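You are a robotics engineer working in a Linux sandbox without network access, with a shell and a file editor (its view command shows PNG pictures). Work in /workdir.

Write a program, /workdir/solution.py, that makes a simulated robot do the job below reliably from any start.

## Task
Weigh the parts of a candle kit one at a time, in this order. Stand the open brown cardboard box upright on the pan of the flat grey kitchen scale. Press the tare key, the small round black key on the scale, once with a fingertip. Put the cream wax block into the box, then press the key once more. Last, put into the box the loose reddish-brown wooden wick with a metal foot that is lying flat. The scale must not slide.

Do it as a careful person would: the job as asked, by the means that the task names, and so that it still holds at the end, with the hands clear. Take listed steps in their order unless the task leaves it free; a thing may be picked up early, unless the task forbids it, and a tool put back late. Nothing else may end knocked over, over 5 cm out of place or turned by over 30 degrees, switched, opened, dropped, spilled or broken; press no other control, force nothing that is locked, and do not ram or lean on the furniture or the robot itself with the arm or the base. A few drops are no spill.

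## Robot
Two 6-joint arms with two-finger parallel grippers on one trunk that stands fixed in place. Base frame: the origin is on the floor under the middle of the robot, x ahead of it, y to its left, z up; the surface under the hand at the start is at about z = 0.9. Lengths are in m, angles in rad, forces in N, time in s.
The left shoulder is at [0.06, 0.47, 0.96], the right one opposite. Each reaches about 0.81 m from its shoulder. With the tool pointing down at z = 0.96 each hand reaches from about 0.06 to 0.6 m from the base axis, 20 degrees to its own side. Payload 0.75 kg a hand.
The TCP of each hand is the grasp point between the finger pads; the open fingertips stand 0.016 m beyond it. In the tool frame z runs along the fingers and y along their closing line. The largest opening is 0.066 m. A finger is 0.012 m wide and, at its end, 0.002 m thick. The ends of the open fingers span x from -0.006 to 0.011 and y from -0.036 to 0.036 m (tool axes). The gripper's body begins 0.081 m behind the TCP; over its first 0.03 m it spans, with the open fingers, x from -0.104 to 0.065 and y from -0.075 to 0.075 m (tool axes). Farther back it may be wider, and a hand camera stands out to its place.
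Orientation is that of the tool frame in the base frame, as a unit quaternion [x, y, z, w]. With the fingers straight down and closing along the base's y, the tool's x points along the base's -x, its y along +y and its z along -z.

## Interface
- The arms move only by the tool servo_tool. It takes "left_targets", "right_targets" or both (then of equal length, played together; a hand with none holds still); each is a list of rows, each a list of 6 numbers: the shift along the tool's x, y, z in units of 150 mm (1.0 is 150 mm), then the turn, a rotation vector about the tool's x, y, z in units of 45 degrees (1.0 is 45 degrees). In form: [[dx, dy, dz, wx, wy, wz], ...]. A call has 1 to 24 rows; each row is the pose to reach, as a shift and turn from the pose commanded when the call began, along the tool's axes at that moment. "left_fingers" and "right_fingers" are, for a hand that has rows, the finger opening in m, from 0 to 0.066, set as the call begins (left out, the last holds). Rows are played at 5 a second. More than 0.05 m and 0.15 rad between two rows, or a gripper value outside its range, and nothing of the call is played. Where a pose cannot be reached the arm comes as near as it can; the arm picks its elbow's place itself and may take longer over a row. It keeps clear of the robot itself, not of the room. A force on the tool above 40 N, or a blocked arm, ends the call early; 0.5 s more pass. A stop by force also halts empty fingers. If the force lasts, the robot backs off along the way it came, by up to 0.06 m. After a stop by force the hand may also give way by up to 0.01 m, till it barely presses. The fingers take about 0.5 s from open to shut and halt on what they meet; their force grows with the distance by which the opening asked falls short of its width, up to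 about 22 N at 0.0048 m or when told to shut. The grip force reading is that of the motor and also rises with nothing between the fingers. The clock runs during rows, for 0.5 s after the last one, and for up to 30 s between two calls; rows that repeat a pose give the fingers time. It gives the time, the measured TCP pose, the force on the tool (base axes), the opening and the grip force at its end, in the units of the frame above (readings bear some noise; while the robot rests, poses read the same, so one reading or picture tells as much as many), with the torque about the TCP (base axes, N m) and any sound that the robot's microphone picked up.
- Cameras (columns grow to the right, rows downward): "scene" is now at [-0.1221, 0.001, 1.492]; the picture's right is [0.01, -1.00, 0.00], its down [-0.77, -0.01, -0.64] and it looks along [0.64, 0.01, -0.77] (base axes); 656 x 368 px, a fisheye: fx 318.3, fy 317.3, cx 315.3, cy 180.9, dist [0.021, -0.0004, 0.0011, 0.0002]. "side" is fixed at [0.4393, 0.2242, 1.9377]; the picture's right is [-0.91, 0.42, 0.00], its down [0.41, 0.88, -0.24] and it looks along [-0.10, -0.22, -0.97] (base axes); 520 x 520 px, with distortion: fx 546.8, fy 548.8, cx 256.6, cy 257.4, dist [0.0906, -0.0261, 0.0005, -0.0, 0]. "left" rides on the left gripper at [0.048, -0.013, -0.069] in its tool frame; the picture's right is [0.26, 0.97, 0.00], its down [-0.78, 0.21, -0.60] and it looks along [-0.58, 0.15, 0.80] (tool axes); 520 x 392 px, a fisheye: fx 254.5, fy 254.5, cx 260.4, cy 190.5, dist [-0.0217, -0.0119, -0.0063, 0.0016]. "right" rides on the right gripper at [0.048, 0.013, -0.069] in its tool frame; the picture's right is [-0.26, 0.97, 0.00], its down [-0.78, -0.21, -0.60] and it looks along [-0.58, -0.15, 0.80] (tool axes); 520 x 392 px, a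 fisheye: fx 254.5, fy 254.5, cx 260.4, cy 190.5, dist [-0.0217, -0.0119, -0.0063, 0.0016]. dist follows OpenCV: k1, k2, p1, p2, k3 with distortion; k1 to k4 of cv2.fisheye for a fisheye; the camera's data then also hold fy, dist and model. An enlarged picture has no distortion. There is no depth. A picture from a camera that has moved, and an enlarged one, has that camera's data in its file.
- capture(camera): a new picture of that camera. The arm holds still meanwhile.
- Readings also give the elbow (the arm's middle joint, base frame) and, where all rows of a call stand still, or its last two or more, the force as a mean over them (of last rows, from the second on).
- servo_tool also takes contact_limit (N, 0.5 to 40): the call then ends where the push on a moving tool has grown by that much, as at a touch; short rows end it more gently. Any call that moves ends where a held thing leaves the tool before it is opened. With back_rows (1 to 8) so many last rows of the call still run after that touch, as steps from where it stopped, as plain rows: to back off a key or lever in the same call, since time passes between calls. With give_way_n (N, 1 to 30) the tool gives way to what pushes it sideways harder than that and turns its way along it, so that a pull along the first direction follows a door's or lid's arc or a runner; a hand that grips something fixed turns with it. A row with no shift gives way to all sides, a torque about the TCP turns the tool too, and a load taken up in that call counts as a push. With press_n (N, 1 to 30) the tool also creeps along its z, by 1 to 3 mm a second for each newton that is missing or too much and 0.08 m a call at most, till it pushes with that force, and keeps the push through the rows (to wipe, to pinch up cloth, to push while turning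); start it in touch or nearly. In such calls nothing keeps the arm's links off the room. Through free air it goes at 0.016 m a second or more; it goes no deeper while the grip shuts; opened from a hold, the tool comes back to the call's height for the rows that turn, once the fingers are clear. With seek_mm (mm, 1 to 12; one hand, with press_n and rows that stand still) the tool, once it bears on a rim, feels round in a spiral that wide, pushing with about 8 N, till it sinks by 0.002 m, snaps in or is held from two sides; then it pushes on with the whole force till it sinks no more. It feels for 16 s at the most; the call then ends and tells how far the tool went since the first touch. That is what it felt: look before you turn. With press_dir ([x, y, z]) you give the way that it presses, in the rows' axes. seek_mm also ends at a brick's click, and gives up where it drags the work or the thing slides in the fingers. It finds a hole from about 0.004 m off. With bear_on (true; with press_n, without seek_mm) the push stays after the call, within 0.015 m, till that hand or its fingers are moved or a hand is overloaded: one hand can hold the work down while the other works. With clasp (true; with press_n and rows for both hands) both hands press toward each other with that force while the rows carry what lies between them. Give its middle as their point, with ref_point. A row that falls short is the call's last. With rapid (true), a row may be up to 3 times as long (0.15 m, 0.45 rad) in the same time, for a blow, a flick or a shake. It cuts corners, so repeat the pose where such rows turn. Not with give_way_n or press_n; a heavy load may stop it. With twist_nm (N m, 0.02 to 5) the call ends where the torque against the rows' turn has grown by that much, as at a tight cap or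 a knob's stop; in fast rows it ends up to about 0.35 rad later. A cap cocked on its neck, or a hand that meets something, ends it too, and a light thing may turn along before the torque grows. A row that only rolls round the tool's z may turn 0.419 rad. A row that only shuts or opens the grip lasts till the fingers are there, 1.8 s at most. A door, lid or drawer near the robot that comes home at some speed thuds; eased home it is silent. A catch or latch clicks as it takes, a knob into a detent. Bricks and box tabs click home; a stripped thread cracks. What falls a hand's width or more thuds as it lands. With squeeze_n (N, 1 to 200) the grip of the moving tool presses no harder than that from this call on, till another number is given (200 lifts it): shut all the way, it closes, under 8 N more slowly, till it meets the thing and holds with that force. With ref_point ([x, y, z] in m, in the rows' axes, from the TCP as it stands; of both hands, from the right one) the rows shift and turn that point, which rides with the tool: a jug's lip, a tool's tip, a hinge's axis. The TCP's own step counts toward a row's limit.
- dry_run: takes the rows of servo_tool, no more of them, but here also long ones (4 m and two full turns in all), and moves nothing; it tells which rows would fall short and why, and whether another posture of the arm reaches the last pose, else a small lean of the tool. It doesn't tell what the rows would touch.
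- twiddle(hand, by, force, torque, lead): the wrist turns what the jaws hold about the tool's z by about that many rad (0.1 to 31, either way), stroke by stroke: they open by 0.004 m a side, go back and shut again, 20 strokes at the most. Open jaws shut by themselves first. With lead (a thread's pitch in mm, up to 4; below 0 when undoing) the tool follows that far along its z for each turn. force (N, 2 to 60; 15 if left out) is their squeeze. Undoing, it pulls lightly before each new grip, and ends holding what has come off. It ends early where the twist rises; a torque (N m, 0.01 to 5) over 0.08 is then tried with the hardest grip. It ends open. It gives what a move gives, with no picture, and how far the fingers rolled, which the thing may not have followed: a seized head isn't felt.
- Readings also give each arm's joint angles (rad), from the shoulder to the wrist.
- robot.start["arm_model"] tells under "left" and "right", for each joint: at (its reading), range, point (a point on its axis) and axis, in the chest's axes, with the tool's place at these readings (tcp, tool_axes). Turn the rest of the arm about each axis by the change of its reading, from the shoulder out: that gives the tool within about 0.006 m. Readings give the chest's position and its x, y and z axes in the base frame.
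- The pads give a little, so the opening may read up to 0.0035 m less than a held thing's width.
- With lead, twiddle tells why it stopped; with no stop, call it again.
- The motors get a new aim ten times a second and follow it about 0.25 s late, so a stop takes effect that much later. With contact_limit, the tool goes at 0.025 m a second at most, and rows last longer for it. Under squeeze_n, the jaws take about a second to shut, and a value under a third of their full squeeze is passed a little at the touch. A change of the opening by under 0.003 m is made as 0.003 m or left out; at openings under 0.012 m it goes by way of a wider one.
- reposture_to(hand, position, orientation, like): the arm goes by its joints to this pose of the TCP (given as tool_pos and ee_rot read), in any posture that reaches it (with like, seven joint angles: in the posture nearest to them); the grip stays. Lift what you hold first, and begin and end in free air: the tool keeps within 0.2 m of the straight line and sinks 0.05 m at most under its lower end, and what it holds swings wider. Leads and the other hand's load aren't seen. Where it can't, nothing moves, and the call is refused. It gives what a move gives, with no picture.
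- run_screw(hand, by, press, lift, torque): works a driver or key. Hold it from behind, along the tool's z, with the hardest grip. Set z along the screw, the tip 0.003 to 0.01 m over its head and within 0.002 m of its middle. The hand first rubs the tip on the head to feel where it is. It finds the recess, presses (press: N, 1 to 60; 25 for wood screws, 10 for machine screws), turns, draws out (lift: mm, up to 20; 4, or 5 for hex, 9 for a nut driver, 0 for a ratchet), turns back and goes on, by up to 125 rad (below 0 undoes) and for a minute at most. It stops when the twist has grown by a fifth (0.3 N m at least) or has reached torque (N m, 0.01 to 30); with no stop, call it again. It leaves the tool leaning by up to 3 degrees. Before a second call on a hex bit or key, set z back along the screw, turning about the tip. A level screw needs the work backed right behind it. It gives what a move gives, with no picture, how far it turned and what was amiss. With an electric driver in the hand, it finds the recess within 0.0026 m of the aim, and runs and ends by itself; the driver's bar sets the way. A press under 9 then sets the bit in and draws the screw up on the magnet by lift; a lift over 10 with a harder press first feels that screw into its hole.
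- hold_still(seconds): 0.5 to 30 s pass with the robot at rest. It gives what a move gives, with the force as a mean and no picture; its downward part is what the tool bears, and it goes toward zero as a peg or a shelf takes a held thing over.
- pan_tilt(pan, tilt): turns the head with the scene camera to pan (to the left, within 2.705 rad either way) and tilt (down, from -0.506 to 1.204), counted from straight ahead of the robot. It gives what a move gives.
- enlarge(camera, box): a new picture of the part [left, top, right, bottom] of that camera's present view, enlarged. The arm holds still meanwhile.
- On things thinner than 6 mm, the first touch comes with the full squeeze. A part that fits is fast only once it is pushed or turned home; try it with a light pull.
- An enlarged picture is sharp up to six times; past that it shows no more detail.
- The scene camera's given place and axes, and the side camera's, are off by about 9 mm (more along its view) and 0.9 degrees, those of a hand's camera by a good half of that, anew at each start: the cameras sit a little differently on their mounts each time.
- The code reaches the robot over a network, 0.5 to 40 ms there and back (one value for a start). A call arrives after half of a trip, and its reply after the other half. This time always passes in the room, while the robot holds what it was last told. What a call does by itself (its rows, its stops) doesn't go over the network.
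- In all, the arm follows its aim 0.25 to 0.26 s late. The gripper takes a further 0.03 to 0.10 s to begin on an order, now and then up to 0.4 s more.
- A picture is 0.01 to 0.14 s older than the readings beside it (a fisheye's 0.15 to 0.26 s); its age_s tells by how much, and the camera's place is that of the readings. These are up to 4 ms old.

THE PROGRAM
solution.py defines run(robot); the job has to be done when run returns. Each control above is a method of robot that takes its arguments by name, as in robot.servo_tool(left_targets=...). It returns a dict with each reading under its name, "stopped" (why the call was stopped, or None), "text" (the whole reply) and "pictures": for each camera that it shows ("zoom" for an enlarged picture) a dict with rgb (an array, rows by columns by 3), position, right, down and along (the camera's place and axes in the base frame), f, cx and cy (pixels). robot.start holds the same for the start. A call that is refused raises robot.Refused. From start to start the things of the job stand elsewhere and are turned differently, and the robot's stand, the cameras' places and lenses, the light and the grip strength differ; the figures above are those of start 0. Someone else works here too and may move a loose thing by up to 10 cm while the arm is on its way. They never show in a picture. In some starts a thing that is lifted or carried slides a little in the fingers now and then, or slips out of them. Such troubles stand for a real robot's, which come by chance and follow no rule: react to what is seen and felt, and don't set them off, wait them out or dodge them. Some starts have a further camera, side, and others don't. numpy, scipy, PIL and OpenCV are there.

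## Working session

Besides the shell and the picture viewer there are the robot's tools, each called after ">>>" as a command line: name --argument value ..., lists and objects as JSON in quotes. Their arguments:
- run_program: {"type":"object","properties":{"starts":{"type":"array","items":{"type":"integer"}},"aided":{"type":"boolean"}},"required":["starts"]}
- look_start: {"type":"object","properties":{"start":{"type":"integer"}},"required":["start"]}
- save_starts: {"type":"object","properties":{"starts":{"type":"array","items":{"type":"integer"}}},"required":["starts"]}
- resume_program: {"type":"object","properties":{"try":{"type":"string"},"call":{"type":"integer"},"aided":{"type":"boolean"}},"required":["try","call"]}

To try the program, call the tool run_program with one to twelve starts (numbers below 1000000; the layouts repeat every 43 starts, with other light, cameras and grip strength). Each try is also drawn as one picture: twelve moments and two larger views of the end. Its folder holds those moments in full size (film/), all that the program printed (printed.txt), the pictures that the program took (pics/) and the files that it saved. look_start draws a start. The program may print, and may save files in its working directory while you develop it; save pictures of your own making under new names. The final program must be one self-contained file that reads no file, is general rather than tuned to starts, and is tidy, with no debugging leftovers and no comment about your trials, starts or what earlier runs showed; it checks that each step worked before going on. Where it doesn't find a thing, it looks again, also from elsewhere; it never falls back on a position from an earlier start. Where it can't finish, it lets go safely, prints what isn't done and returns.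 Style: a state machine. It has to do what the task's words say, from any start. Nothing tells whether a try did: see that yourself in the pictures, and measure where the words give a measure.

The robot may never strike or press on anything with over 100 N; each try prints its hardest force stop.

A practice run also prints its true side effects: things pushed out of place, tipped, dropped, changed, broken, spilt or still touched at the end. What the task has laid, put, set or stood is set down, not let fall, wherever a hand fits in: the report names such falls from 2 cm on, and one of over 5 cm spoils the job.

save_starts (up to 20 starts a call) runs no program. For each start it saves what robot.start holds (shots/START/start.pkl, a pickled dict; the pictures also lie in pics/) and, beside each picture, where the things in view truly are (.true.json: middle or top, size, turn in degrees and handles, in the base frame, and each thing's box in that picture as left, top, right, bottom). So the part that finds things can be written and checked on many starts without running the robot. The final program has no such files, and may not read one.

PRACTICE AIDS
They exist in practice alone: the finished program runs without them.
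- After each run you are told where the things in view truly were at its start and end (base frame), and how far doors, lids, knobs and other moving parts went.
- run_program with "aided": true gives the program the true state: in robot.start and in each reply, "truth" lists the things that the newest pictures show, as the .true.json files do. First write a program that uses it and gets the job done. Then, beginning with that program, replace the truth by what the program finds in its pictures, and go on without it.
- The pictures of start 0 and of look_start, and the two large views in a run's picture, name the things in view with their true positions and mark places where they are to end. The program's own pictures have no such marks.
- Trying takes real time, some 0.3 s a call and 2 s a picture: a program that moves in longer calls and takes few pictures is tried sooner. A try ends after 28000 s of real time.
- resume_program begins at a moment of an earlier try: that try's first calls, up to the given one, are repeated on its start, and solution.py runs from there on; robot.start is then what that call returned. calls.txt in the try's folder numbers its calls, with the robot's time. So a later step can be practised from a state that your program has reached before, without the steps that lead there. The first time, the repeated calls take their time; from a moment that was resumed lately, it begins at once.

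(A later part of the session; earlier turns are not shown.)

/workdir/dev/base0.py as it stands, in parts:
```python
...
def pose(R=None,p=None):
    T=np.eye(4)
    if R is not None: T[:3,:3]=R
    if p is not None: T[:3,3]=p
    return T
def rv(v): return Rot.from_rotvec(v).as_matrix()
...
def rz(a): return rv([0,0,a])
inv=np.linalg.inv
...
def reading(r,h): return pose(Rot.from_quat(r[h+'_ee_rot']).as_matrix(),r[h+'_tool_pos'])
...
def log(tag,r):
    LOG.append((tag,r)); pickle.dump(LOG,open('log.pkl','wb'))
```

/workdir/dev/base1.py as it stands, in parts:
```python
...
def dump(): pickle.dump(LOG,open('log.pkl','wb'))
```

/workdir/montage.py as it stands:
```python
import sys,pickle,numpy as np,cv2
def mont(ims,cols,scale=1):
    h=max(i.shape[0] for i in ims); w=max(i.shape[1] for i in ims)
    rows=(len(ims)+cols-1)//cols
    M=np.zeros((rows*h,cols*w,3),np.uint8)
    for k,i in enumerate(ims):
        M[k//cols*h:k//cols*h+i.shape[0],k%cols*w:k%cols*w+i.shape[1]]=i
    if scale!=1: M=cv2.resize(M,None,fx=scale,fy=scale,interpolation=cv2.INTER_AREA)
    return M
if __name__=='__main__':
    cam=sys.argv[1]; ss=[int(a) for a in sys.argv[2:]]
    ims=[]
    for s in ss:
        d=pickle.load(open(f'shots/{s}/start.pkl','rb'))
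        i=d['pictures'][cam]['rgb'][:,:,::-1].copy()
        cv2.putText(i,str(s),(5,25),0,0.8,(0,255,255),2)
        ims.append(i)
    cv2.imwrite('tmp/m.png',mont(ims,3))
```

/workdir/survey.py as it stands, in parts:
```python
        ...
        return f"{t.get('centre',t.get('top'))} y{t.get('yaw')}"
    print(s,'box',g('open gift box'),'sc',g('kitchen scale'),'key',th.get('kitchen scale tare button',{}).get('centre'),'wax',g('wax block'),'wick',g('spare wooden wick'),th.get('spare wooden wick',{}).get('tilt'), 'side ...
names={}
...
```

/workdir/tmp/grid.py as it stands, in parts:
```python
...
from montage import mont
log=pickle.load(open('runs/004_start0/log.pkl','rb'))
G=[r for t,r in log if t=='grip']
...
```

```bash
cd /workdir; cat > tmp/a.py <<'E'
import sys; sys.path.insert(0,'dev'); sys.path.insert(0,'.')
from base0 import *
from montage import mont
np.set_printoptions(precision=1,suppress=True,linewidth=200)
L=pickle.load(open('runs/005_start2/log.pkl','rb'))
qp={}
for t,r in L:
    if t in('move','step') and r['hand']=='left':
        h=r['hand']; d=r['qcmd']-qp.get(h,r['qcmd']); qp[h]=r['qcmd']
        print(t,'dq',d*1000,'err',(r['qm']-r['qcmd'])*1000,'p',np.array(r[h+'_tool_pos'])*1000,'F',r[h+'_wrist_force'])
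cv2.imwrite('tmp/m.png',mont([list(r['pictures'].values())[0]['rgb'][:,:,::-1] for t,r in L if t=='hand'][::2][:12],4,.9))
E
python3 tmp/a.py
```

```text
move dq [0. 0. 0. 0. 0. 0.] err [14.4 13.3 -4.6 -8.4  5.5  9.3] p [ 272.1  471.5 1168.5] F [10.4, -1.1, 10.4]
move dq [-583.2  537.3 -305.9 -436.6 -651.3  904.9] err [  8.1 -10.2  10.8  -1.3   6.4  -0.5] p [ 405.8  148.6 1131.7] F [-12.7, 9.0, -7.1]
move dq [ -124.6   221.3  -347.    429.4   438.6 -1035.1] err [ 2.9 -8.8  7.9 -1.  -2.8  0.5] p [ 412.3  168.4 1108.2] F [-16.3, 14.9, -14.1]
move dq [ -68.8 -218.   379.2 -109.  -424.9 1400.1] err [ 3.  21.7 -4.1  5.8  5.3 -2.8] p [ 379.8  128.1 1091.1] F [15.0, -12.4, 8.7]
step dq [  5.3   7.7 -10.2  -1.9   3.1   5.1] err [-2.6 12.8  7.5  6.1  0.1 -1.7] p [ 379.5  127.8 1091.3] F [-1.7, 0.1, -6.2]
step dq [  5.3   7.8 -10.3  -1.9   3.2   5. ] err [-3.9  6.7  9.1  5.3  0.8 -0.3] p [ 381.1  128.1 1093.5] F [-7.8, 5.4, -9.5]
step dq [  5.2   7.8 -10.5  -1.8   3.2   5. ] err [-3.3 -2.8 12.5  4.7 -3.4 -0.9] p [ 383.5  128.9 1097. ] F [-10.0, 7.9, -9.8]
step dq [-5.2 -7.8 10.5  1.8 -3.2 -5. ] err [1.7 5.4 0.9 3.  0.6 3.8] p [ 383.5  128.8 1097.2] F [-1.4, 1.2, -2.4]
step dq [-5.3 -7.8 10.3  1.9 -3.2 -5. ] err [ 2.7 13.8 -7.1  1.7  4.7  4.6] p [ 381.8  127.8 1096. ] F [11.4, -8.8, 8.5]
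step dq [-5.3 -7.7 10.2  1.9 -3.1 -5.1] err [ 2.9 20.6 -8.1 -0.2  7.5  3.4] p [ 379.   127.2 1093. ] F [13.5, -11.5, 8.3]
step dq [-5.4 -7.6 10.   1.9 -3.  -5.2] err [ 4.2 22.7 -5.4  0.   5.   3.4] p [ 376.7  127.4 1091.3] F [15.2, -13.1, 7.5]
step dq [-5.4 -7.5  9.9  2.  -2.9 -5.3] err [ 0.6 24.  -7.3  3.6  6.5 -0.6] p [ 373.1  126.6 1091.2] F [14.9, -13.0, 8.4]
step dq [ 10.8  15.2 -19.9  -3.9   5.9  10.5] err [-4.8  8.4 10.2  4.3  0.1 -3.8] p [ 374.8  127.6 1092.4] F [-5.9, 4.4, -8.9]
step dq [ 5.5 -7.5  9.8 -2.1 -1.7  5.9] err [-3.5 15.4  0.9  5.5  0.2 -2.8] p [ 377.1  129.5 1092.6] F [5.8, -7.6, 1.5]
step dq [ 5.5 -7.4  9.7 -2.1 -1.6  5.9] err [-3.2 22.8 -5.4  4.   1.8 -1.3] p [ 378.2  131.2 1091.4] F [12.5, -12.3, 6.1]
step dq [ 5.6 -7.3  9.5 -2.1 -1.5  6. ] err [-4.1 23.  -7.2  5.   5.3 -2.6] p [ 377.8  134.3 1091.8] F [12.9, -13.3, 8.3]
step dq [-5.6  7.3 -9.5  2.1  1.5 -6. ] err [ 1.3 15.4  2.3  2.9  4.   3.2] p [ 377.7  134.3 1091.9] F [8.8, -6.2, 2.7]
step dq [-5.5  7.4 -9.7  2.1  1.6 -5.9] err [ 4.2  8.3  8.8 -0.6  3.2  5.3] p [ 376.9  133.  1092.9] F [-5.0, 4.9, -9.2]
step dq [-5.5  7.5 -9.8  2.1  1.7 -5.9] err [ 4.2 -0.6 12.2 -1.6 -1.4  7.1] p [ 376.2  130.5 1096.1] F [-7.8, 8.8, -8.8]
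step dq [ -5.4   7.5 -10.    2.1   1.8  -5.8] err [ 2.3 -8.7 10.1  1.3 -2.4  1.5] p [ 375.5  127.7 1100.6] F [-10.5, 10.9, -10.0]
step dq [ -5.4   7.6 -10.1   2.1   1.9  -5.8] err [  3.9 -10.2   7.4  -0.    0.    4.6] p [ 375.7  125.2 1102.2] F [-11.5, 12.8, -11.1]
step dq [ 10.8 -15.2  20.1  -4.2  -3.7  11.6] err [-3.8  2.1 -2.9  5.7  0.5 -3.4] p [ 376.1  127.3 1100.1] F [4.7, -6.8, 6.5]
step dq [  0.    1.3 -11.8   0.3  10.4  -1.3] err [-2.9  2.1  7.   4.1 -2.8  1.2] p [ 375.6  128.  1099.7] F [-5.4, 4.4, -6.6]
step dq [  0.    1.4 -12.    0.3  10.5  -1.3] err [-3.5  0.1 10.5  4.8 -2.5  0.7] p [ 374.9  128.5 1102.3] F [-7.8, 6.9, -10.1]
step dq [  0.    1.5 -12.1   0.3  10.5  -1.3] err [-3.  -0.4 12.5  4.5 -3.5  2.4] p [ 374.9  128.7 1104.9] F [-7.5, 6.4, -10.9]
step dq [  0.   -1.5  12.1  -0.3 -10.5   1.3] err [-3.   1.2 -0.4  4.8  7.7  1.1] p [ 374.9  128.7 1105.1] F [1.1, 0.0, 1.4]
step dq [  0.   -1.4  12.   -0.3 -10.5   1.3] err [-2.5  3.  -8.5  3.9  9.8  0.1] p [ 375.7  128.  1104.1] F [6.9, -5.8, 7.6]
step dq [  0.   -1.3  11.8  -0.3 -10.4   1.3] err [-2.5  2.8 -2.4  3.7  4.   0.7] p [ 375.8  127.9 1099.4] F [6.9, -7.6, 8.1]
step dq [  0.   -1.2  11.6  -0.3 -10.4   1.3] err [-2.7  3.7 -2.1  4.7  4.8 -1.3] p [ 375.8  128.  1095.8] F [7.0, -8.0, 7.4]
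step dq [  0.   -1.1  11.4  -0.3 -10.3   1.3] err [-2.2  5.5 -5.2  4.5  6.1 -1. ] p [ 376.3  127.8 1093. ] F [5.6, -5.0, 5.4]
step dq [  0.    2.2 -23.1   0.7  20.7  -2.5] err [-2.8  3.3  9.8  5.4 -2.9 -0.3] p [ 375.6  128.4 1095.1] F [-7.6, 7.1, -10.1]
step dq [0. 0. 0. 0. 0. 0.] err [-1.1  4.5  5.4  2.4 -0.9  1.3] p [ 376.1  128.2 1096.1] F [-5.3, 5.2, -7.6]
step dq [0. 0. 0. 0. 0. 0.] err [-1.8  3.1  5.3  4.1 -1.9  0.4] p [ 376.1  128.2 1096.8] F [-4.8, 4.6, -5.6]
step dq [0. 0. 0. 0. 0. 0.] err [-1.6  3.6  3.1  4.1 -0.1  0.4] p [ 376.2  128.2 1097.3] F [-3.3, 3.4, -4.9]
move dq [  69.4  115.9 -335.3   83.2  465.5  -86.1] err [ -1.6 -11.4  12.9  -3.7  -4.2   4.3] p [ 384.5  182.5 1139.2] F [-15.8, 11.9, -15.2]
move dq [-296.8 -161.2  370.6  268.3 -516.6 -863.4] err [ 1.1 19.2  1.  -2.2  2.   3.5] p [ 347.1  102.1 1106.3] F [10.4, -14.9, 8.2]
move dq [ 484.7 -242.6  366.1 -595.7  -65.2 1185.7] err [ 1.2 14.7 -6.  -1.4  7.6  5.9] p [ 359.9  223.1 1088.2] F [10.5, -6.7, 5.8]
move dq [ -311.3   276.2  -446.3   375.8   135.2 -1039. ] err [  3.4 -12.4  12.   -3.4  -2.5   4.9] p [ 375.4  130.7 1121.1] F [-8.2, 10.4, -8.8]
move dq [ 117.7   98.7 -106.5   43.4  274.5 -251.8] err [ -0.8 -11.6   8.4  -8.9  -3.8   4.6] p [ 400.   188.9 1099.8] F [-14.1, 11.5, -10.8]
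move dq [-544.2 -423.3  647.4  525.  -505.6 1138.9] err [-2.4 11.2 -1.2  4.3  6.5 -2. ] p [ 270.1  141.3 1095.8] F [4.1, -12.8, 5.6]
move dq [  47.1 -346.7  251.1 -122.6   21.7   71. ] err [-17.5   4.1   1.5  17.9  -1.4 -17.4] p [ 234.   230.  1103.5] F [3.3, -11.1, 5.6]
move dq [  365.7  1136.5 -1494.9  -386.4   757.6   351.9] err [ -4.5 -17.5  29.3   2.2 -19.4  -4.1] p [ 405.7   99.9 1101.4] F [-16.2, 16.6, -12.8]
move dq [  499.8  -856.1  1126.   -512.2  -489.2 -4368.5] err [ 4.8 11.5 -1.8 -3.7  8.4 13.1] p [ 343.9  280.6 1131.4] F [11.8, -5.5, 9.2]
move dq [ 344.6 -138.1 -104.5  437.3  559.9 2591.5] err [ 21.8   8.6  13.4 -21.1  -5.6  18.2] p [ 271.7  470.7 1164.5] F [1.3, -2.4, -8.9]
move dq [0. 0. 0. 0. 0. 0.] err [ 22.3   8.   12.1 -21.1  -5.6  18.7] p [ 271.7  470.8 1165. ] F [1.9, -1.9, -6.5]
move dq [0. 0. 0. 0. 0. 0.] err [ 22.4   6.8  10.7 -14.7  -5.2  19.1] p [ 271.5  472.  1165.6] F [2.4, -1.2, -5.2]
move dq [0. 0. 0. 0. 0. 0.] err [ 22.5   5.8  10.1 -14.8  -5.5  19.1] p [ 271.4  472.  1166. ] F [2.2, 0.3, -4.7]
```

View /workdir/tmp/m.png

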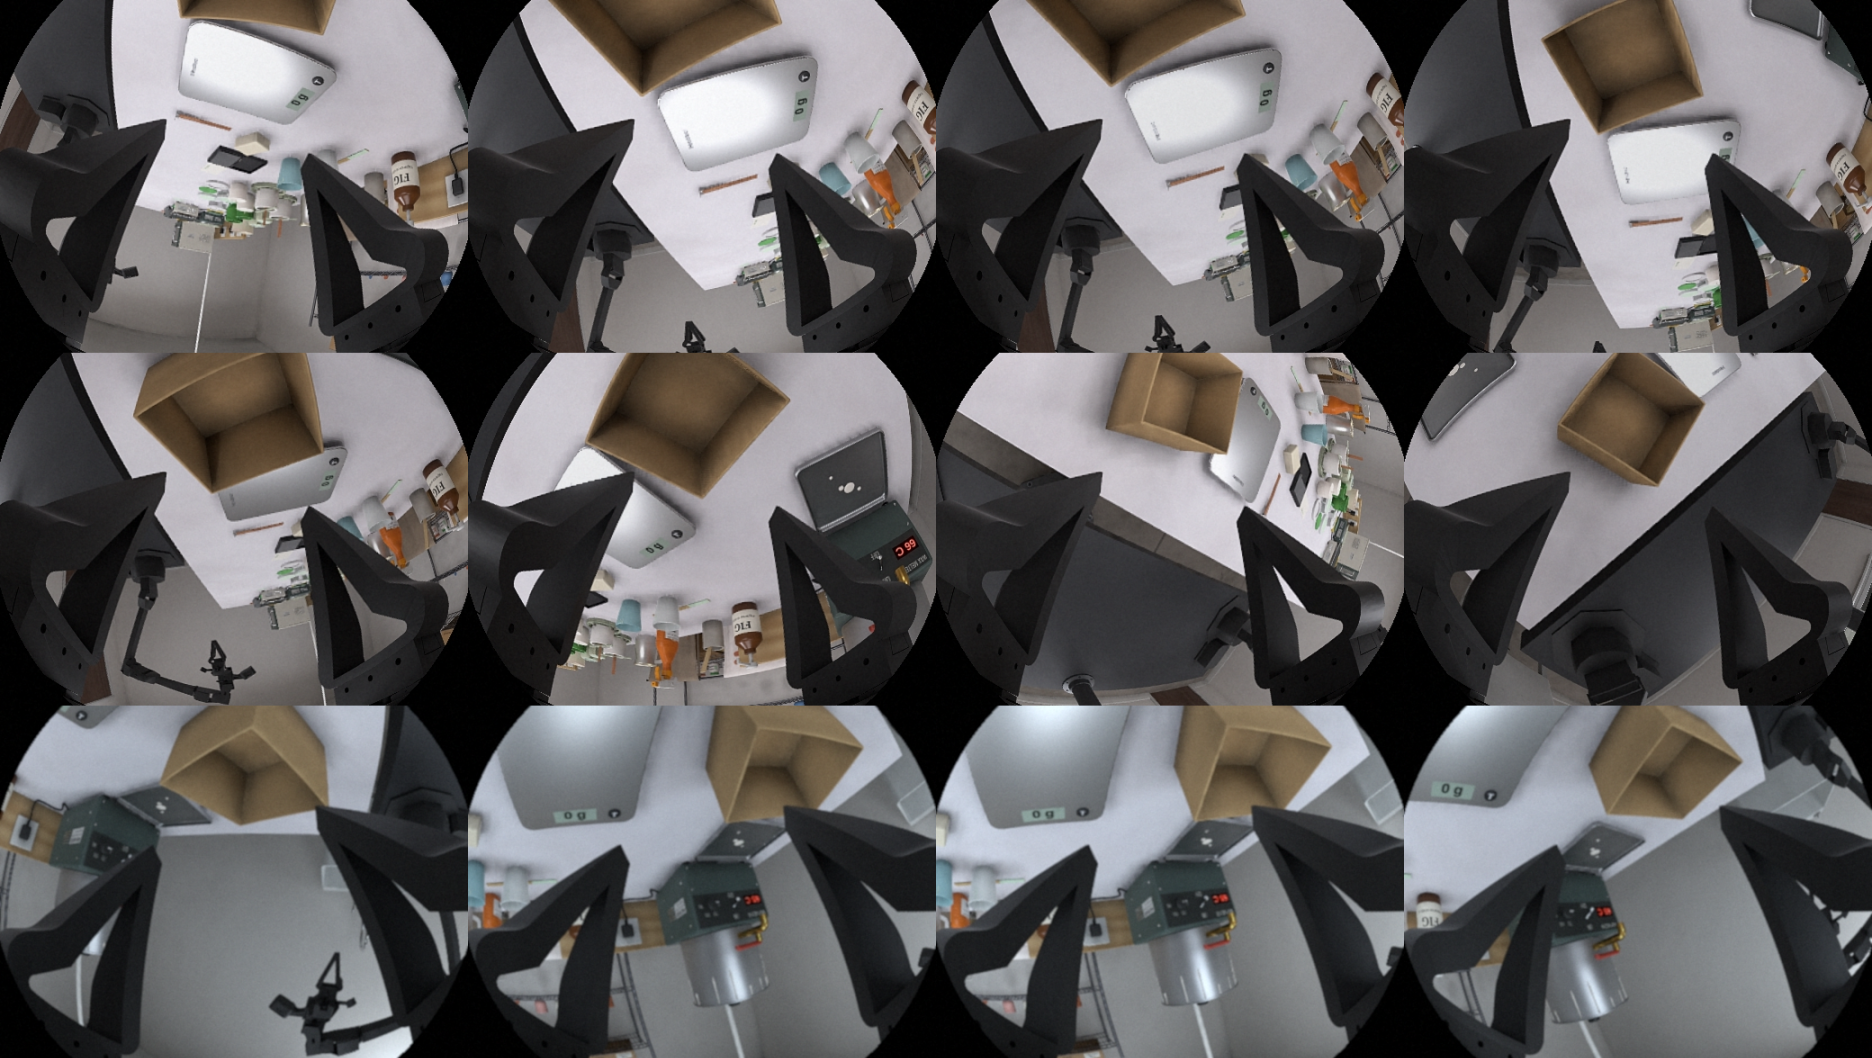

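```bash
cd /workdir; cat > dev/vis0.py <<'E'
from scipy.optimize import least_squares
from scipy.ndimage import map_coordinates, gaussian_filter
def apply(T,X): return np.asarray(X)@T[:3,:3].T+T[:3,3]
def unit(v): return v/np.linalg.norm(v,axis=-1,keepdims=True)
def flat(x,y,yaw,z=0.9): return pose(rz(yaw),[x,y,z])
class View:
    def __init__(s,p):
        s.rgb=np.asarray(p['rgb']); s.h,s.w=s.rgb.shape[:2]
        s.T=pose(Rot.from_matrix(np.column_stack([p['right'],p['down'],p['along']])).as_matrix(),p['position'])
        s.f=np.array([p['f'],p.get('fy',p['f'])]); s.c=np.array([p['cx'],p['cy']])
        s.th=np.linspace(0,1.5,1501); t=s.th; k=p.get('dist')
        if p.get('model')=='fisheye': s.rad=t*(1+k[0]*t**2+k[1]*t**4+k[2]*t**6+k[3]*t**8)
        elif k is not None:
            r=np.tan(t); s.rad=r*(1+k[0]*r**2+k[1]*r**4)
        else: s.rad=np.tan(t)
        s.rad=np.maximum.accumulate(s.rad)
    def pix(s,Xc):
        r=np.hypot(Xc[...,0],Xc[...,1])+1e-12
        return s.c+s.f*Xc[...,:2]*(np.interp(np.arctan2(r,Xc[...,2]),s.th,s.rad)/r)[...,None]
    def rays(s,uv):
        d=(np.asarray(uv,float)-s.c)/s.f; r=np.linalg.norm(d,axis=-1)+1e-12; t=np.interp(r,s.rad,s.th)
        return np.concatenate([d*(np.sin(t)/r)[...,None],np.cos(t)[...,None]],-1)
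    def project(s,X): return s.pix(apply(inv(s.T),X))
    def ground(s,uv,z):
        d=s.rays(uv)@s.T[:3,:3].T
        return s.T[:3,3]+d*((z-s.T[2,3])/np.minimum(d[...,2],-1e-3))[...,None]
def cuboid(a,b,z0,z1,cx=0,cy=0): return np.array([[cx+i*a/2,cy+j*b/2,z] for i in(-1,1) for j in(-1,1) for z in(z0,z1)])
E
cat > tmp/b.py <<'E'
exec(open('dev/base0.py').read()); exec(open('dev/vis0.py').read())
import sys; sys.path.insert(0,'.')
from montage import mont
L=pickle.load(open('runs/004_start0/log.pkl','rb'))
v=View([r for t,r in L if t=='zoom'][1]['pictures']['zoom'])
T=flat(.52,-.026,math.radians(-82))
g=np.arange(-130,130,1/3.)/1000
X,Y=np.meshgrid(g,-g); P=apply(T,np.stack([X,Y,X*0+.018],-1)); uv=v.project(P).astype('f4')
im=cv2.remap(v.rgb[:,:,::-1].copy(),uv[...,0],uv[...,1],1)
for t in range(-130,130,10):
    c=(t+130)*3; cv2.line(im,(c,0),(c,780),(0,200,0),1); cv2.line(im,(0,c),(780,c),(0,200,0),1); cv2.putText(im,str(t),(c,10),0,.3,(255,0,0)); cv2.putText(im,str(-t),(0,c),0,.3,(255,0,0))
L=pickle.load(open('runs/005_start2/log.pkl','rb'))
ims=[list(r['pictures'].values())[0]['rgb'][:,:,::-1] for t,r in L if t=='fingz']
print([(i.shape) for i in ims])
M=mont(ims,3,.75)
cv2.imwrite('tmp/m.png',np.hstack([im,cv2.resize(M,(int(M.shape[1]*780/M.shape[0]),780))]))
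E
python3 tmp/b.py
```

```text
[(520, 520, 3), (520, 520, 3), (520, 520, 3), (520, 520, 3), (520, 520, 3), (520, 520, 3)]
```

View /workdir/tmp/m.png

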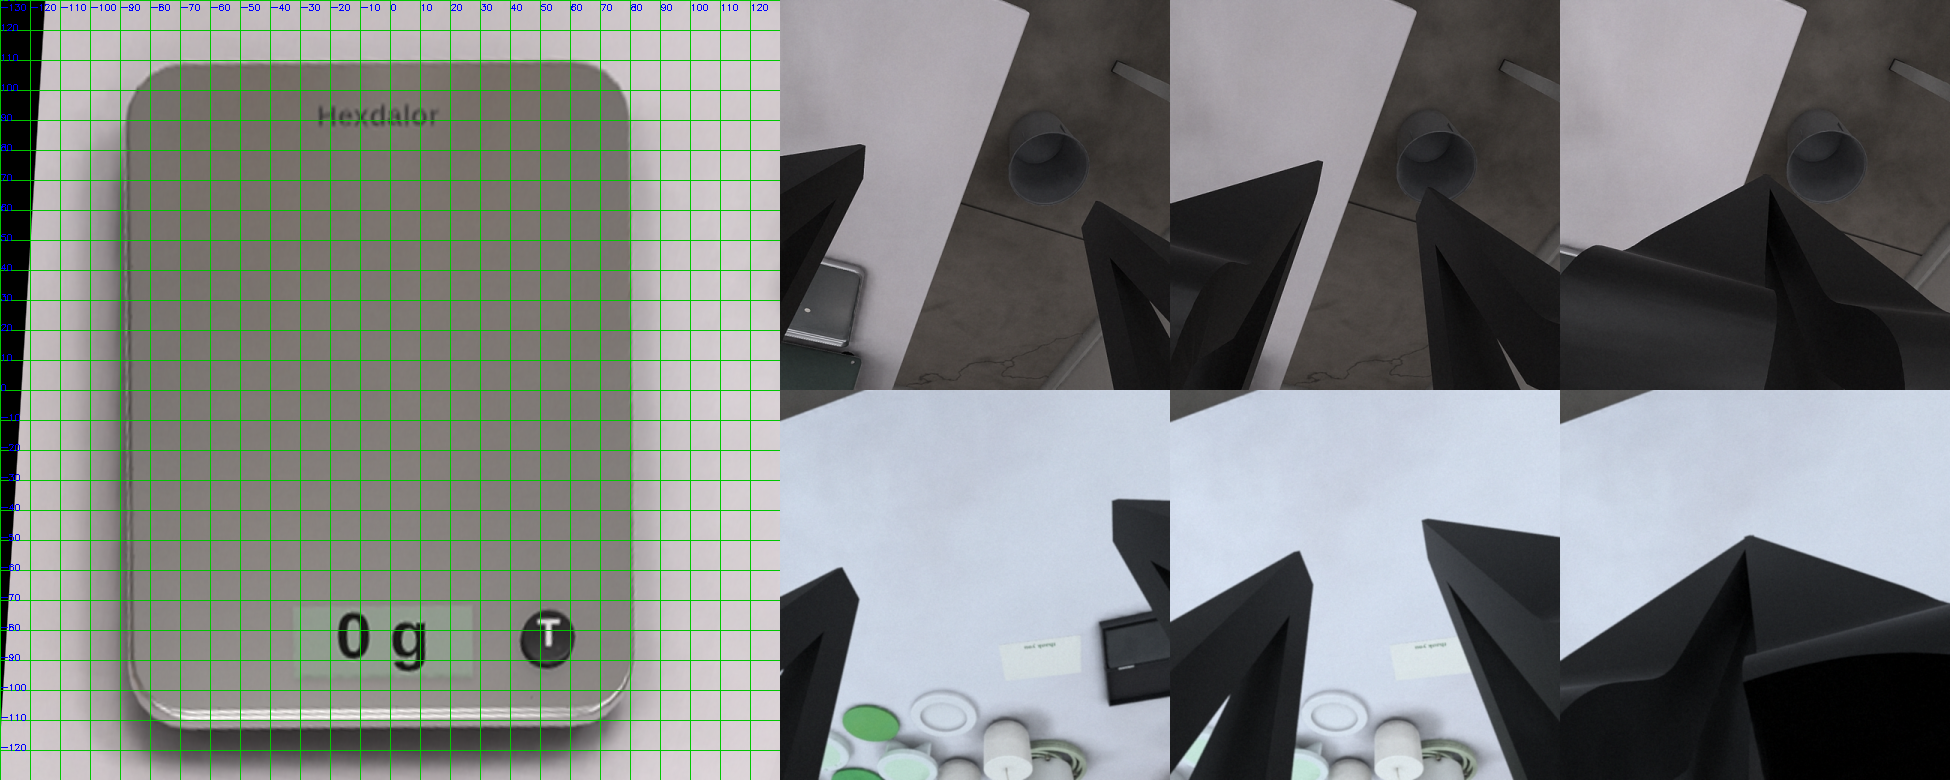

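```bash
cd /workdir; cat > dev/vis1.py <<'E'
def white(v):
    g=np.stack(np.meshgrid(np.linspace(.28,.7,30),np.linspace(-.5,.25,40),[.9]),-1).reshape(-1,3)
    uv=np.round(v.project(g)).astype(int); ok=(uv[:,0]>=0)&(uv[:,0]<v.w)&(uv[:,1]>=0)&(uv[:,1]<v.h)
    c=v.rgb[uv[ok,1],uv[ok,0]].astype(float); c=c[(c.min(1)>.7*c.max(1))&(c.min(1)>70)]
    l=c.mean(1); c=c[(l>np.percentile(l,50))&(l<=np.percentile(l,90))]
    return np.median(c,0)
FEAT={'brown':[1,0,-1],'green':[-.7,1,-.3],'dark':[-.33,-.34,-.33],'cream':[.3,.7,-1]}
def feats(v):
    v.wb=v.rgb.astype('f4')/white(v).astype('f4')
    v.F={k:cv2.GaussianBlur(v.wb@np.array(w,'f4'),(0,0),.8) for k,w in FEAT.items()}
def outline(V):
    m=unit(V.mean(0)); e1=unit(np.cross(m,[0.3,1,0.1])); e2=np.cross(m,e1)
    P=np.stack([V@e1,V@e2],1)/np.maximum(V@m,1e-3)[:,None]
    return cv2.convexHull(P.astype('f4'),returnPoints=False)[:,0]
def edges(v,Tco,verts,feat,rng,thr,spacing=5):
    V=apply(Tco,verts); h=outline(V); out=[]; mid=V.mean(0)
    for i,j in zip(h,np.roll(h,-1)):
        n=max(1,int(np.linalg.norm(np.diff(v.pix(V[[i,j]]),axis=0))/spacing)); t=((np.arange(n)+.5)/n)[:,None]
        X=V[i]*(1-t)+V[j]*t; N=unit(np.cross(V[i],V[j])); 
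        if N@mid>0: N=-N
        p=v.pix(X); d=unit(v.pix(X+1e-4*(V[j]-V[i]))-p); nn=np.stack([d[:,1],-d[:,0]],1); nn*=np.sign(np.sum(nn*(v.pix(X+1e-4*N)-p),1))[:,None]
        s=np.arange(-rng-3,rng+3.1,.5); Q=p[:,None]+nn[:,None]*s[:,None]
        prof=map_coordinates(v.F[feat],[Q[...,1],Q[...,0]],order=1,cval=np.nan)
        lum=-map_coordinates(v.F['dark'],[Q[...,1],Q[...,0]],order=1,cval=np.nan)
        g=np.nan_to_num(prof[:,:-6]-prof[:,6:]); 
        k=np.clip(g.argmax(1),3,g.shape[1]-4); a=np.arange(n); y0,y1,y2=g[a,k-2],g[a,k],g[a,k+2]
        off=np.clip((y0-y2)/(2*(y0-2*y1+y2)-1e-9),-1,1)
        ok=(y1>thr)&(k==g.argmax(1))&(lum[a,np.minimum(k+9,len(s)-1)]>.3)
        if feat=='brown': ok&=prof[a,np.minimum(k+9,len(s)-1)]<.5*prof[a,np.maximum(k-3,0)]
        q=p+nn*(s[k+3]+off)[:,None]
        for r,qq in zip(v.rays(q[ok]),q[ok]): out.append((verts[i],verts[j],r,qq))
    return out
BOX=cuboid(.125,.125,0,.09)
DISP=cuboid(.06,.024,.018,.0182,0,-.086)
a_=np.arange(12)*math.pi/6
KEY=np.array([[.055+.0092*math.cos(a),-.086+.0092*math.sin(a),z] for a in a_ for z in(.018,.0205)])
def delta(x): return pose(rv(x[3:]),x[:3])
E
cat > tmp/c.py <<'E'
exec(open('dev/base0.py').read()); exec(open('dev/base1.py').read());exec(open('dev/vis0.py').read()); exec(open('dev/vis1.py').read())
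import sys; sys.path.insert(0,'.')
from montage import mont
np.set_printoptions(precision=1,suppress=True,linewidth=200)
def hullfit(v,Tb):
    m=((v.F['brown']>.08)&(v.F['brown']>-.22*v.F['dark'])).astype('u1'); n,lab=cv2.connectedComponents(m)
    best=None; c=v.project(apply(Tb,[[0,0,.05]]))[0]
    poly=np.zeros_like(m); V=apply(inv(v.T)@Tb,BOX); h=outline(V); P=np.concatenate([np.linspace(V[i],V[j],8) for i,j in zip(h,np.roll(h,-1))]); cv2.fillPoly(poly,[v.pix(P).astype('i4')],1)
    k=np.bincount(lab[(poly>0)&(m>0)],minlength=2).argmax()
    return k>0
res=[]
for run in sys.argv[1:]:
  L=pickle.load(open(f'runs/{run}/log.pkl','rb')); ims=[]
  th={t['name']:t for t in [r for t,r in L if t=='scene'][0]['truth']}
  Tb=flat(*th['open gift box']['centre'][:2],math.radians(th['open gift box']['yaw'])); Ts=flat(*th['kitchen scale']['centre'][:2],math.radians(th['kitchen scale']['yaw']))
  for t,r in L:
    if t in('move','step'): last=r
    if t not in('hand','zoom'): continue
    v=View(list(r['pictures'].values())[0]); feats(v)
    P=reading(last,last['hand']) if t=='hand' else v.T
    piv=pose(None,P[:3,3]); cam=lambda x: piv@delta(x)@inv(piv)@v.T
    x=np.zeros(6)
    for rng,parts in [(30,1),(20,1),(10,1),(10,3),(5,3),(3,3),(3,3)]:
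        A,B,Rr=[],[],[];Q=[];cnt=[]
        for To,vs,f,thr in [(Tb,BOX,'brown',.04),(Ts,DISP,'green',.02),(Ts,KEY,'dark',.08)][:parts]:
            e=edges(v,inv(cam(x))@To,vs,f,rng,thr,5 if f=='brown' else 3); cnt.append(len(e))
            for a,b,rr,q in e: A.append(apply(To,a));B.append(apply(To,b));Rr.append(rr);Q.append(q)
        A,B,Rr=map(np.array,(A,B,Rr))
        if len(A)<5: break
        def f(x):
            Ti=inv(cam(x)); return np.r_[np.sum(unit(np.cross(apply(Ti,A),apply(Ti,B)))*Rr,1)*v.f[0],x[:3]/.02,x[3:]/.1]
        s=least_squares(f,x,loss='cauchy',f_scale=max(.7,rng/5),x_scale=[.01]*3+[.05]*3); x=s.x
    if len(A)<5: continue
    sd=np.sqrt(np.diag(inv(s.jac.T@s.jac)))
    im=v.rgb[:,:,::-1].copy()
    for q in Q: cv2.circle(im,tuple(np.round(q).astype(int)),1,(0,255,0),-1)
    for p in v.project(apply(Tb,BOX)): cv2.circle(im,tuple(np.round(p).astype(int)),3,(0,0,255),-1)
    if t=='hand': ims.append(im)
    good=sd[3:].max()<.012 and np.median(abs(s.fun))<.4
    if good:
        az=last['qm'][0]; Rz=rz(-az)
        print(t,last['hand'][0],'q',np.round(np.degrees(last['qm'])).astype(int),'dp(rad,tan,z)',Rz@x[:3]*1000,'drot',np.degrees(Rz@x[3:]),'sd',sd[:3].max().round(4),np.degrees(sd[3:].max()).round(1),cnt,np.median(abs(s.fun)).round(2))
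        res.append((run,t,last['hand'],last['qm'],P,x,sd,last['qm']-last['qcmd']))
  cv2.imwrite(f'tmp/m_{run}.png',mont(ims[::3],5,.7))
pickle.dump(res,open('tmp/err.pkl','wb'))
E
python3 tmp/c.py 005_start2 005_start6 005_start36
```

```text
zoom r q [ -2 -12  81   1 112  -1] dp(rad,tan,z) [ 10.3 -10.   -0.5] drot [-0.1 -0.2  0.1] sd 0.0065 0.5 [90, 34, 12] 0.22
hand l q [-33  17  64 -25  75  52] dp(rad,tan,z) [-5.1  3.4  0.5] drot [-1.7  1.9  3.3] sd 0.001 0.3 [44, 28, 14] 0.13
hand l q [-40  30  44   0 100  -7] dp(rad,tan,z) [-4.6 -1.3  3.2] drot [-1.2  0.3  4.3] sd 0.0009 0.3 [85, 22, 14] 0.15
hand l q [-44  19  65  -6  76  73] dp(rad,tan,z) [-4.3  4.2  2.9] drot [-1.6  0.6  3.9] sd 0.0007 0.3 [68, 33, 14] 0.16
hand l q [-45  19  66  -6  75  73] dp(rad,tan,z) [-4.5  4.   2.5] drot [-1.6  0.5  4. ] sd 0.0007 0.3 [67, 32, 14] 0.16
hand l q [-45  18  65  -6  75  73] dp(rad,tan,z) [-4.   3.9  3.2] drot [-1.8  0.4  3.9] sd 0.0008 0.3 [63, 30, 14] 0.16
hand l q [-45  18  66  -6  75  73] dp(rad,tan,z) [-4.6  4.2  1.6] drot [-1.7  0.6  3.9] sd 0.0007 0.3 [66, 30, 14] 0.14
hand l q [-41  24  47  -2 102  68] dp(rad,tan,z) [-4.3  3.6  2.7] drot [-0.6  0.1  4.3] sd 0.0012 0.4 [89, 12, 14] 0.16
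hand l q [-57  17  67  13  73  19] dp(rad,tan,z) [-5.7 -2.   3.6] drot [-1.8 -0.7  3.8] sd 0.0011 0.3 [50, 32, 12] 0.13
hand l q [-30   2  88 -21  69  87] dp(rad,tan,z) [-4.4  4.9  1.8] drot [-1.2  1.4  3.7] sd 0.0007 0.3 [89, 24, 12] 0.24
hand l q [-47  17  63   1  76  27] dp(rad,tan,z) [-5.8  0.3  2.5] drot [-2.   0.1  3.8] sd 0.001 0.3 [55, 30, 14] 0.13
hand l q [-41  22  57   3  92  13] dp(rad,tan,z) [-5.5 -1.1  2.9] drot [-0.8 -0.   4.2] sd 0.0007 0.3 [94, 28, 14] 0.16
hand l q [-72  -1  94  34  64  78] dp(rad,tan,z) [-3.   0.8  5.1] drot [-1.5 -2.3  3.5] sd 0.0012 0.4 [61, 28, 11] 0.14
hand l q [-70 -21 108  27  64  81] dp(rad,tan,z) [-4.9  2.   6.8] drot [-2.  -1.9  3.4] sd 0.0015 0.4 [69, 20, 11] 0.13
hand l q [-49  43  24   4 107 102] dp(rad,tan,z) [-1.9  4.2  4. ] drot [-0.5 -0.4  4.2] sd 0.0018 0.6 [76, 38, 14] 0.25
hand r q [60 44 22 -3 83  2] dp(rad,tan,z) [ 6.1 -4.7  0.1] drot [-0.9 -1.  -0.8] sd 0.0019 0.5 [76, 38, 12] 0.18
hand r q [ 63  35  50  -2  52 -22] dp(rad,tan,z) [7.9 3.3 2.7] drot [-1.2 -0.9 -0.2] sd 0.0013 0.4 [84, 7, 12] 0.14
hand r q [61 35 45 -7 64 23] dp(rad,tan,z) [ 6.  -4.2  1.2] drot [-1.4 -1.2 -0.4] sd 0.0015 0.4 [67, 39, 12] 0.15
hand r q [61 36 45 -7 64 24] dp(rad,tan,z) [ 6.  -3.4  0.7] drot [-1.5 -1.2 -0.4] sd 0.0013 0.4 [68, 41, 12] 0.16
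hand r q [61 36 46 -7 63 23] dp(rad,tan,z) [ 6.3 -3.8  0.3] drot [-1.5 -1.1 -0.4] sd 0.0013 0.4 [67, 41, 12] 0.16
hand r q [61 36 46 -7 63 23] dp(rad,tan,z) [ 6.4 -3.5  0.6] drot [-1.5 -1.1 -0.5] sd 0.0013 0.4 [67, 41, 12] 0.14
hand r q [ 80  40  42 -30  64 -12] dp(rad,tan,z) [10.7  3.8  5.6] drot [-1.5 -0.8  0. ] sd 0.002 0.5 [68, 0, 0] 0.14
hand r q [ 50  39  38  22  69 -14] dp(rad,tan,z) [ 7.6 -1.2 -3.3] drot [-0.8 -0.5 -0.5] sd 0.0015 0.4 [79, 42, 13] 0.2
hand r q [ 55  38  45  14  61 -75] dp(rad,tan,z) [ 5.4  7.4 -1. ] drot [-1.3 -0.4 -0.2] sd 0.0016 0.4 [104, 0, 0] 0.12
hand r q [53 48 26 17 65  6] dp(rad,tan,z) [ 7.6 -0.4 -1.9] drot [-1.1 -0.7 -1. ] sd 0.0015 0.4 [58, 43, 14] 0.22
hand r q [ 58  36  47   3  56 121] dp(rad,tan,z) [-2.  -3.6 -7.2] drot [-1.1 -0.5 -0.4] sd 0.0018 0.6 [70, 39, 14] 0.19
hand r q [ 56  44  26  -2  83 155] dp(rad,tan,z) [-3.6 -4.5 -7.4] drot [-0.6 -0.1 -0.9] sd 0.0021 0.7 [56, 21, 14] 0.18
hand r q [ 61  35  47   2  63 158] dp(rad,tan,z) [-1.8 -1.  -6.5] drot [-1.5  0.2 -0.4] sd 0.0019 0.6 [67, 0, 10] 0.14
zoom r q [ -1 -12  81   1 112  -1] dp(rad,tan,z) [ 5.6 -6.3  6.5] drot [0.1 0.5 0.1] sd 0.0052 0.5 [91, 38, 14] 0.25
hand l q [-44  22  58 -24  76  50] dp(rad,tan,z) [ 0.5 -1.9  4.6] drot [ 2.  -0.6  0.1] sd 0.001 0.3 [40, 31, 14] 0.14
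hand l q [-50  39  31   0 105  -7] dp(rad,tan,z) [ 7.6 -0.6  6.9] drot [ 1.8 -0.5  0.3] sd 0.0009 0.3 [77, 33, 14] 0.11
hand l q [-55  25  59  -6  78  72] dp(rad,tan,z) [ 0.  -3.9  6.2] drot [ 2.  -0.8 -0.2] sd 0.0008 0.3 [64, 34, 14] 0.16
hand l q [-55  24  59  -6  77  72] dp(rad,tan,z) [-0.3 -4.4  6.3] drot [ 2.  -0.8 -0.2] sd 0.0008 0.3 [61, 34, 14] 0.15
hand l q [-55  24  59  -6  78  72] dp(rad,tan,z) [-0.5 -3.6  6.4] drot [ 1.9 -0.8 -0.2] sd 0.0009 0.3 [60, 34, 14] 0.15
hand l q [-55  24  59  -6  77  72] dp(rad,tan,z) [-0.5 -3.9  6. ] drot [ 2.  -0.8 -0.2] sd 0.0008 0.4 [60, 34, 14] 0.18
hand l q [-51  31  38  -1 104  68] dp(rad,tan,z) [ 1.4 -4.6  5.5] drot [ 2.2 -0.8  0.5] sd 0.0013 0.4 [82, 12, 14] 0.11
hand l q [-67  22  61  14  74  19] dp(rad,tan,z) [ 4.6 -6.6 11.6] drot [ 2.2 -0.6 -0.4] sd 0.0014 0.4 [43, 33, 14] 0.13
hand l q [-41   8  83 -19  69  85] dp(rad,tan,z) [-3.5 -2.7  4.2] drot [ 2.6 -0.7 -0.4] sd 0.0008 0.3 [88, 25, 14] 0.19
hand l q [-58  22  58   1  78  27] dp(rad,tan,z) [ 3.  -3.4  8.6] drot [ 1.9 -0.8 -0.1] sd 0.001 0.4 [50, 31, 14] 0.08
hand l q [-51  28  50   4  94  13] dp(rad,tan,z) [ 6.4 -3.   7. ] drot [ 2.1 -0.5 -0.1] sd 0.0007 0.3 [80, 31, 14] 0.13
hand l q [-81   5  89  33  63  79] dp(rad,tan,z) [ 1.8 -9.6  6.3] drot [ 2.7 -0.8 -1.3] sd 0.0012 0.4 [55, 30, 13] 0.18
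hand l q [-77 -14 104  26  62  84] dp(rad,tan,z) [-0.6 -6.   8.7] drot [ 2.2 -0.9 -1. ] sd 0.0016 0.4 [65, 22, 6] 0.15
hand l q [ -41   17   62  -22   80 -156] dp(rad,tan,z) [-3.7  6.8 -0.2] drot [ 1.8 -1.1  0.3] sd 0.0012 0.4 [85, 5, 14] 0.1
hand l q [-38  -6  91 -16  65 154] dp(rad,tan,z) [-6.8  2.5  1.8] drot [ 2.4 -0.9 -0.3] sd 0.0014 0.4 [89, 19, 14] 0.21
hand r q [ 50  25  59  11  68 -30] dp(rad,tan,z) [-0.5  1.5 12.4] drot [ 1.9 -3.3  4.1] sd 0.0016 0.4 [77, 38, 14] 0.14
hand r q [68 40 29 -4 81  2] dp(rad,tan,z) [-0.8  3.8 14.7] drot [ 1.  -2.3  5. ] sd 0.0017 0.4 [74, 18, 14] 0.14
hand r q [60 41 29 -4 95 22] dp(rad,tan,z) [0.9 0.  9.7] drot [ 2.3 -2.4  5.4] sd 0.0015 0.4 [84, 43, 14] 0.15
hand r q [60 42 30 -4 95 22] dp(rad,tan,z) [0.6 0.3 9. ] drot [ 2.5 -2.6  5.3] sd 0.0013 0.4 [86, 41, 14] 0.15
hand r q [59 42 29 -4 96 22] dp(rad,tan,z) [0.8 0.  9.1] drot [ 2.5 -2.5  5.3] sd 0.0014 0.4 [84, 43, 14] 0.14
hand r q [59 42 29 -4 96 22] dp(rad,tan,z) [0.8 0.1 9. ] drot [ 2.5 -2.5  5.3] sd 0.0013 0.4 [84, 43, 14] 0.15
hand r q [ 64  18  74  -2  46 -21] dp(rad,tan,z) [-2.1  3.  15.4] drot [ 0.3 -2.   3.7] sd 0.0026 0.6 [72, 0, 0] 0.07
hand r q [56 20 59  7 64  2] dp(rad,tan,z) [-2.8 -1.7 14.1] drot [ 1.1 -3.4  4.1] sd 0.002 0.5 [63, 40, 14] 0.14
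hand r q [68 33 49 -7 63 23] dp(rad,tan,z) [-1.5  1.7 14.3] drot [ 0.6 -2.3  4.2] sd 0.0013 0.4 [81, 35, 14] 0.15
hand r q [ 64  26  54 -14  68  -5] dp(rad,tan,z) [-1.4  2.8 11.3] drot [ 1.3 -1.5  4.7] sd 0.0018 0.4 [70, 17, 14] 0.13
hand r q [ 61  43  27   7  83 101] dp(rad,tan,z) [-3.9 -3.1 10.6] drot [ 0.6 -2.6  4.2] sd 0.0012 0.3 [105, 36, 14] 0.19
hand r q [39 17 66 27 77 77] dp(rad,tan,z) [-2.2 -9.7  6.3] drot [ 2.  -4.7  3.2] sd 0.0031 0.7 [47, 41, 14] 0.16
hand r q [ 48  22  59  21  69 119] dp(rad,tan,z) [-7.3 -6.8  6.9] drot [ 0.8 -3.8  3. ] sd 0.002 0.5 [65, 41, 14] 0.15
hand l q [-43  23  56 -23  77  50] dp(rad,tan,z) [ 0.3 -5.4 -1.3] drot [5.1 2.4 3.9] sd 0.0069 0.6 [39, 18, 13] 0.1
hand l q [-54  37  34   0 103  -7] dp(rad,tan,z) [ 7.1 -0.7 -8.4] drot [4.7 0.8 4.9] sd 0.0011 0.5 [79, 15, 1] 0.07
hand l q [-54  25  58  -6  77  72] dp(rad,tan,z) [ 4.1 -3.1 -6.9] drot [4.8 1.  3.9] sd 0.0047 0.7 [43, 25, 14] 0.12
hand l q [-54  29  40  -1 104  68] dp(rad,tan,z) [ 5.6 -1.6 -7.9] drot [5.1 0.4 5. ] sd 0.0015 0.5 [80, 4, 14] 0.09
hand l q [-66  24  60  14  74  19] dp(rad,tan,z) [ 9.4 -0.  -5.2] drot [ 3.9 -0.4  3.6] sd 0.0008 0.4 [57, 16, 14] 0.1
hand l q [-45   7  84 -19  68  84] dp(rad,tan,z) [  3.3  -2.1 -11.2] drot [4.  1.7 3. ] sd 0.0008 0.3 [66, 16, 9] 0.14
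hand l q [-57  23  56   2  78  27] dp(rad,tan,z) [ 8.  -1.2 -7. ] drot [3.7 0.3 4. ] sd 0.0011 0.4 [60, 1, 14] 0.09
hand l q [-55  27  52   4  94  12] dp(rad,tan,z) [ 6.8  2.6 -6.4] drot [4.1 0.1 4.1] sd 0.0009 0.4 [96, 0, 4] 0.08
hand l q [-80   5  89  33  62  79] dp(rad,tan,z) [10.5  1.   0.2] drot [ 3.7 -1.9  2.1] sd 0.001 0.4 [83, 23, 14] 0.16
hand l q [-81 -15 105  26  62  84] dp(rad,tan,z) [9.7 3.8 0.2] drot [ 3.3 -1.5  2.7] sd 0.0014 0.4 [75, 24, 13] 0.17
hand l q [ -41   18   62  -22   79 -156] dp(rad,tan,z) [  5.   -2.2 -13.4] drot [3.5 1.6 3.5] sd 0.0015 0.4 [87, 34, 14] 0.12
hand l q [-41  -7  92 -16  65 155] dp(rad,tan,z) [ 4.2 -0.8 -9.1] drot [3.2 0.9 3.1] sd 0.0011 0.4 [77, 24, 11] 0.15
hand r q [70 31 44 -4 75  2] dp(rad,tan,z) [-8.9 -4.2  8.2] drot [ 2.3  1.4 -0.5] sd 0.0022 0.5 [85, 12, 0] 0.14
hand r q [59 43 27 -4 96 22] dp(rad,tan,z) [-7.3 -6.8  6.9] drot [2.5 0.4 0. ] sd 0.0019 0.7 [67, 51, 14] 0.27
hand r q [ 66  12  81  -3  44 -21] dp(rad,tan,z) [-11.6  -3.7   2.5] drot [ 2.2  0.7 -1.6] sd 0.002 0.5 [83, 0, 0] 0.19
hand r q [70 26 58 -7 59 24] dp(rad,tan,z) [-11.6  -9.    5.1] drot [ 2.9  0.4 -0.2] sd 0.0015 0.4 [88, 44, 0] 0.2
hand r q [64 40 33  1 86 48] dp(rad,tan,z) [-6.8 -9.6  8.7] drot [2.7 1.1 0.1] sd 0.0013 0.4 [101, 49, 14] 0.18
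hand r q [ 63  35  40   8  78 100] dp(rad,tan,z) [-7.7 -9.9  8.1] drot [ 1.8  1.4 -0.1] sd 0.0013 0.5 [101, 44, 14] 0.21
```

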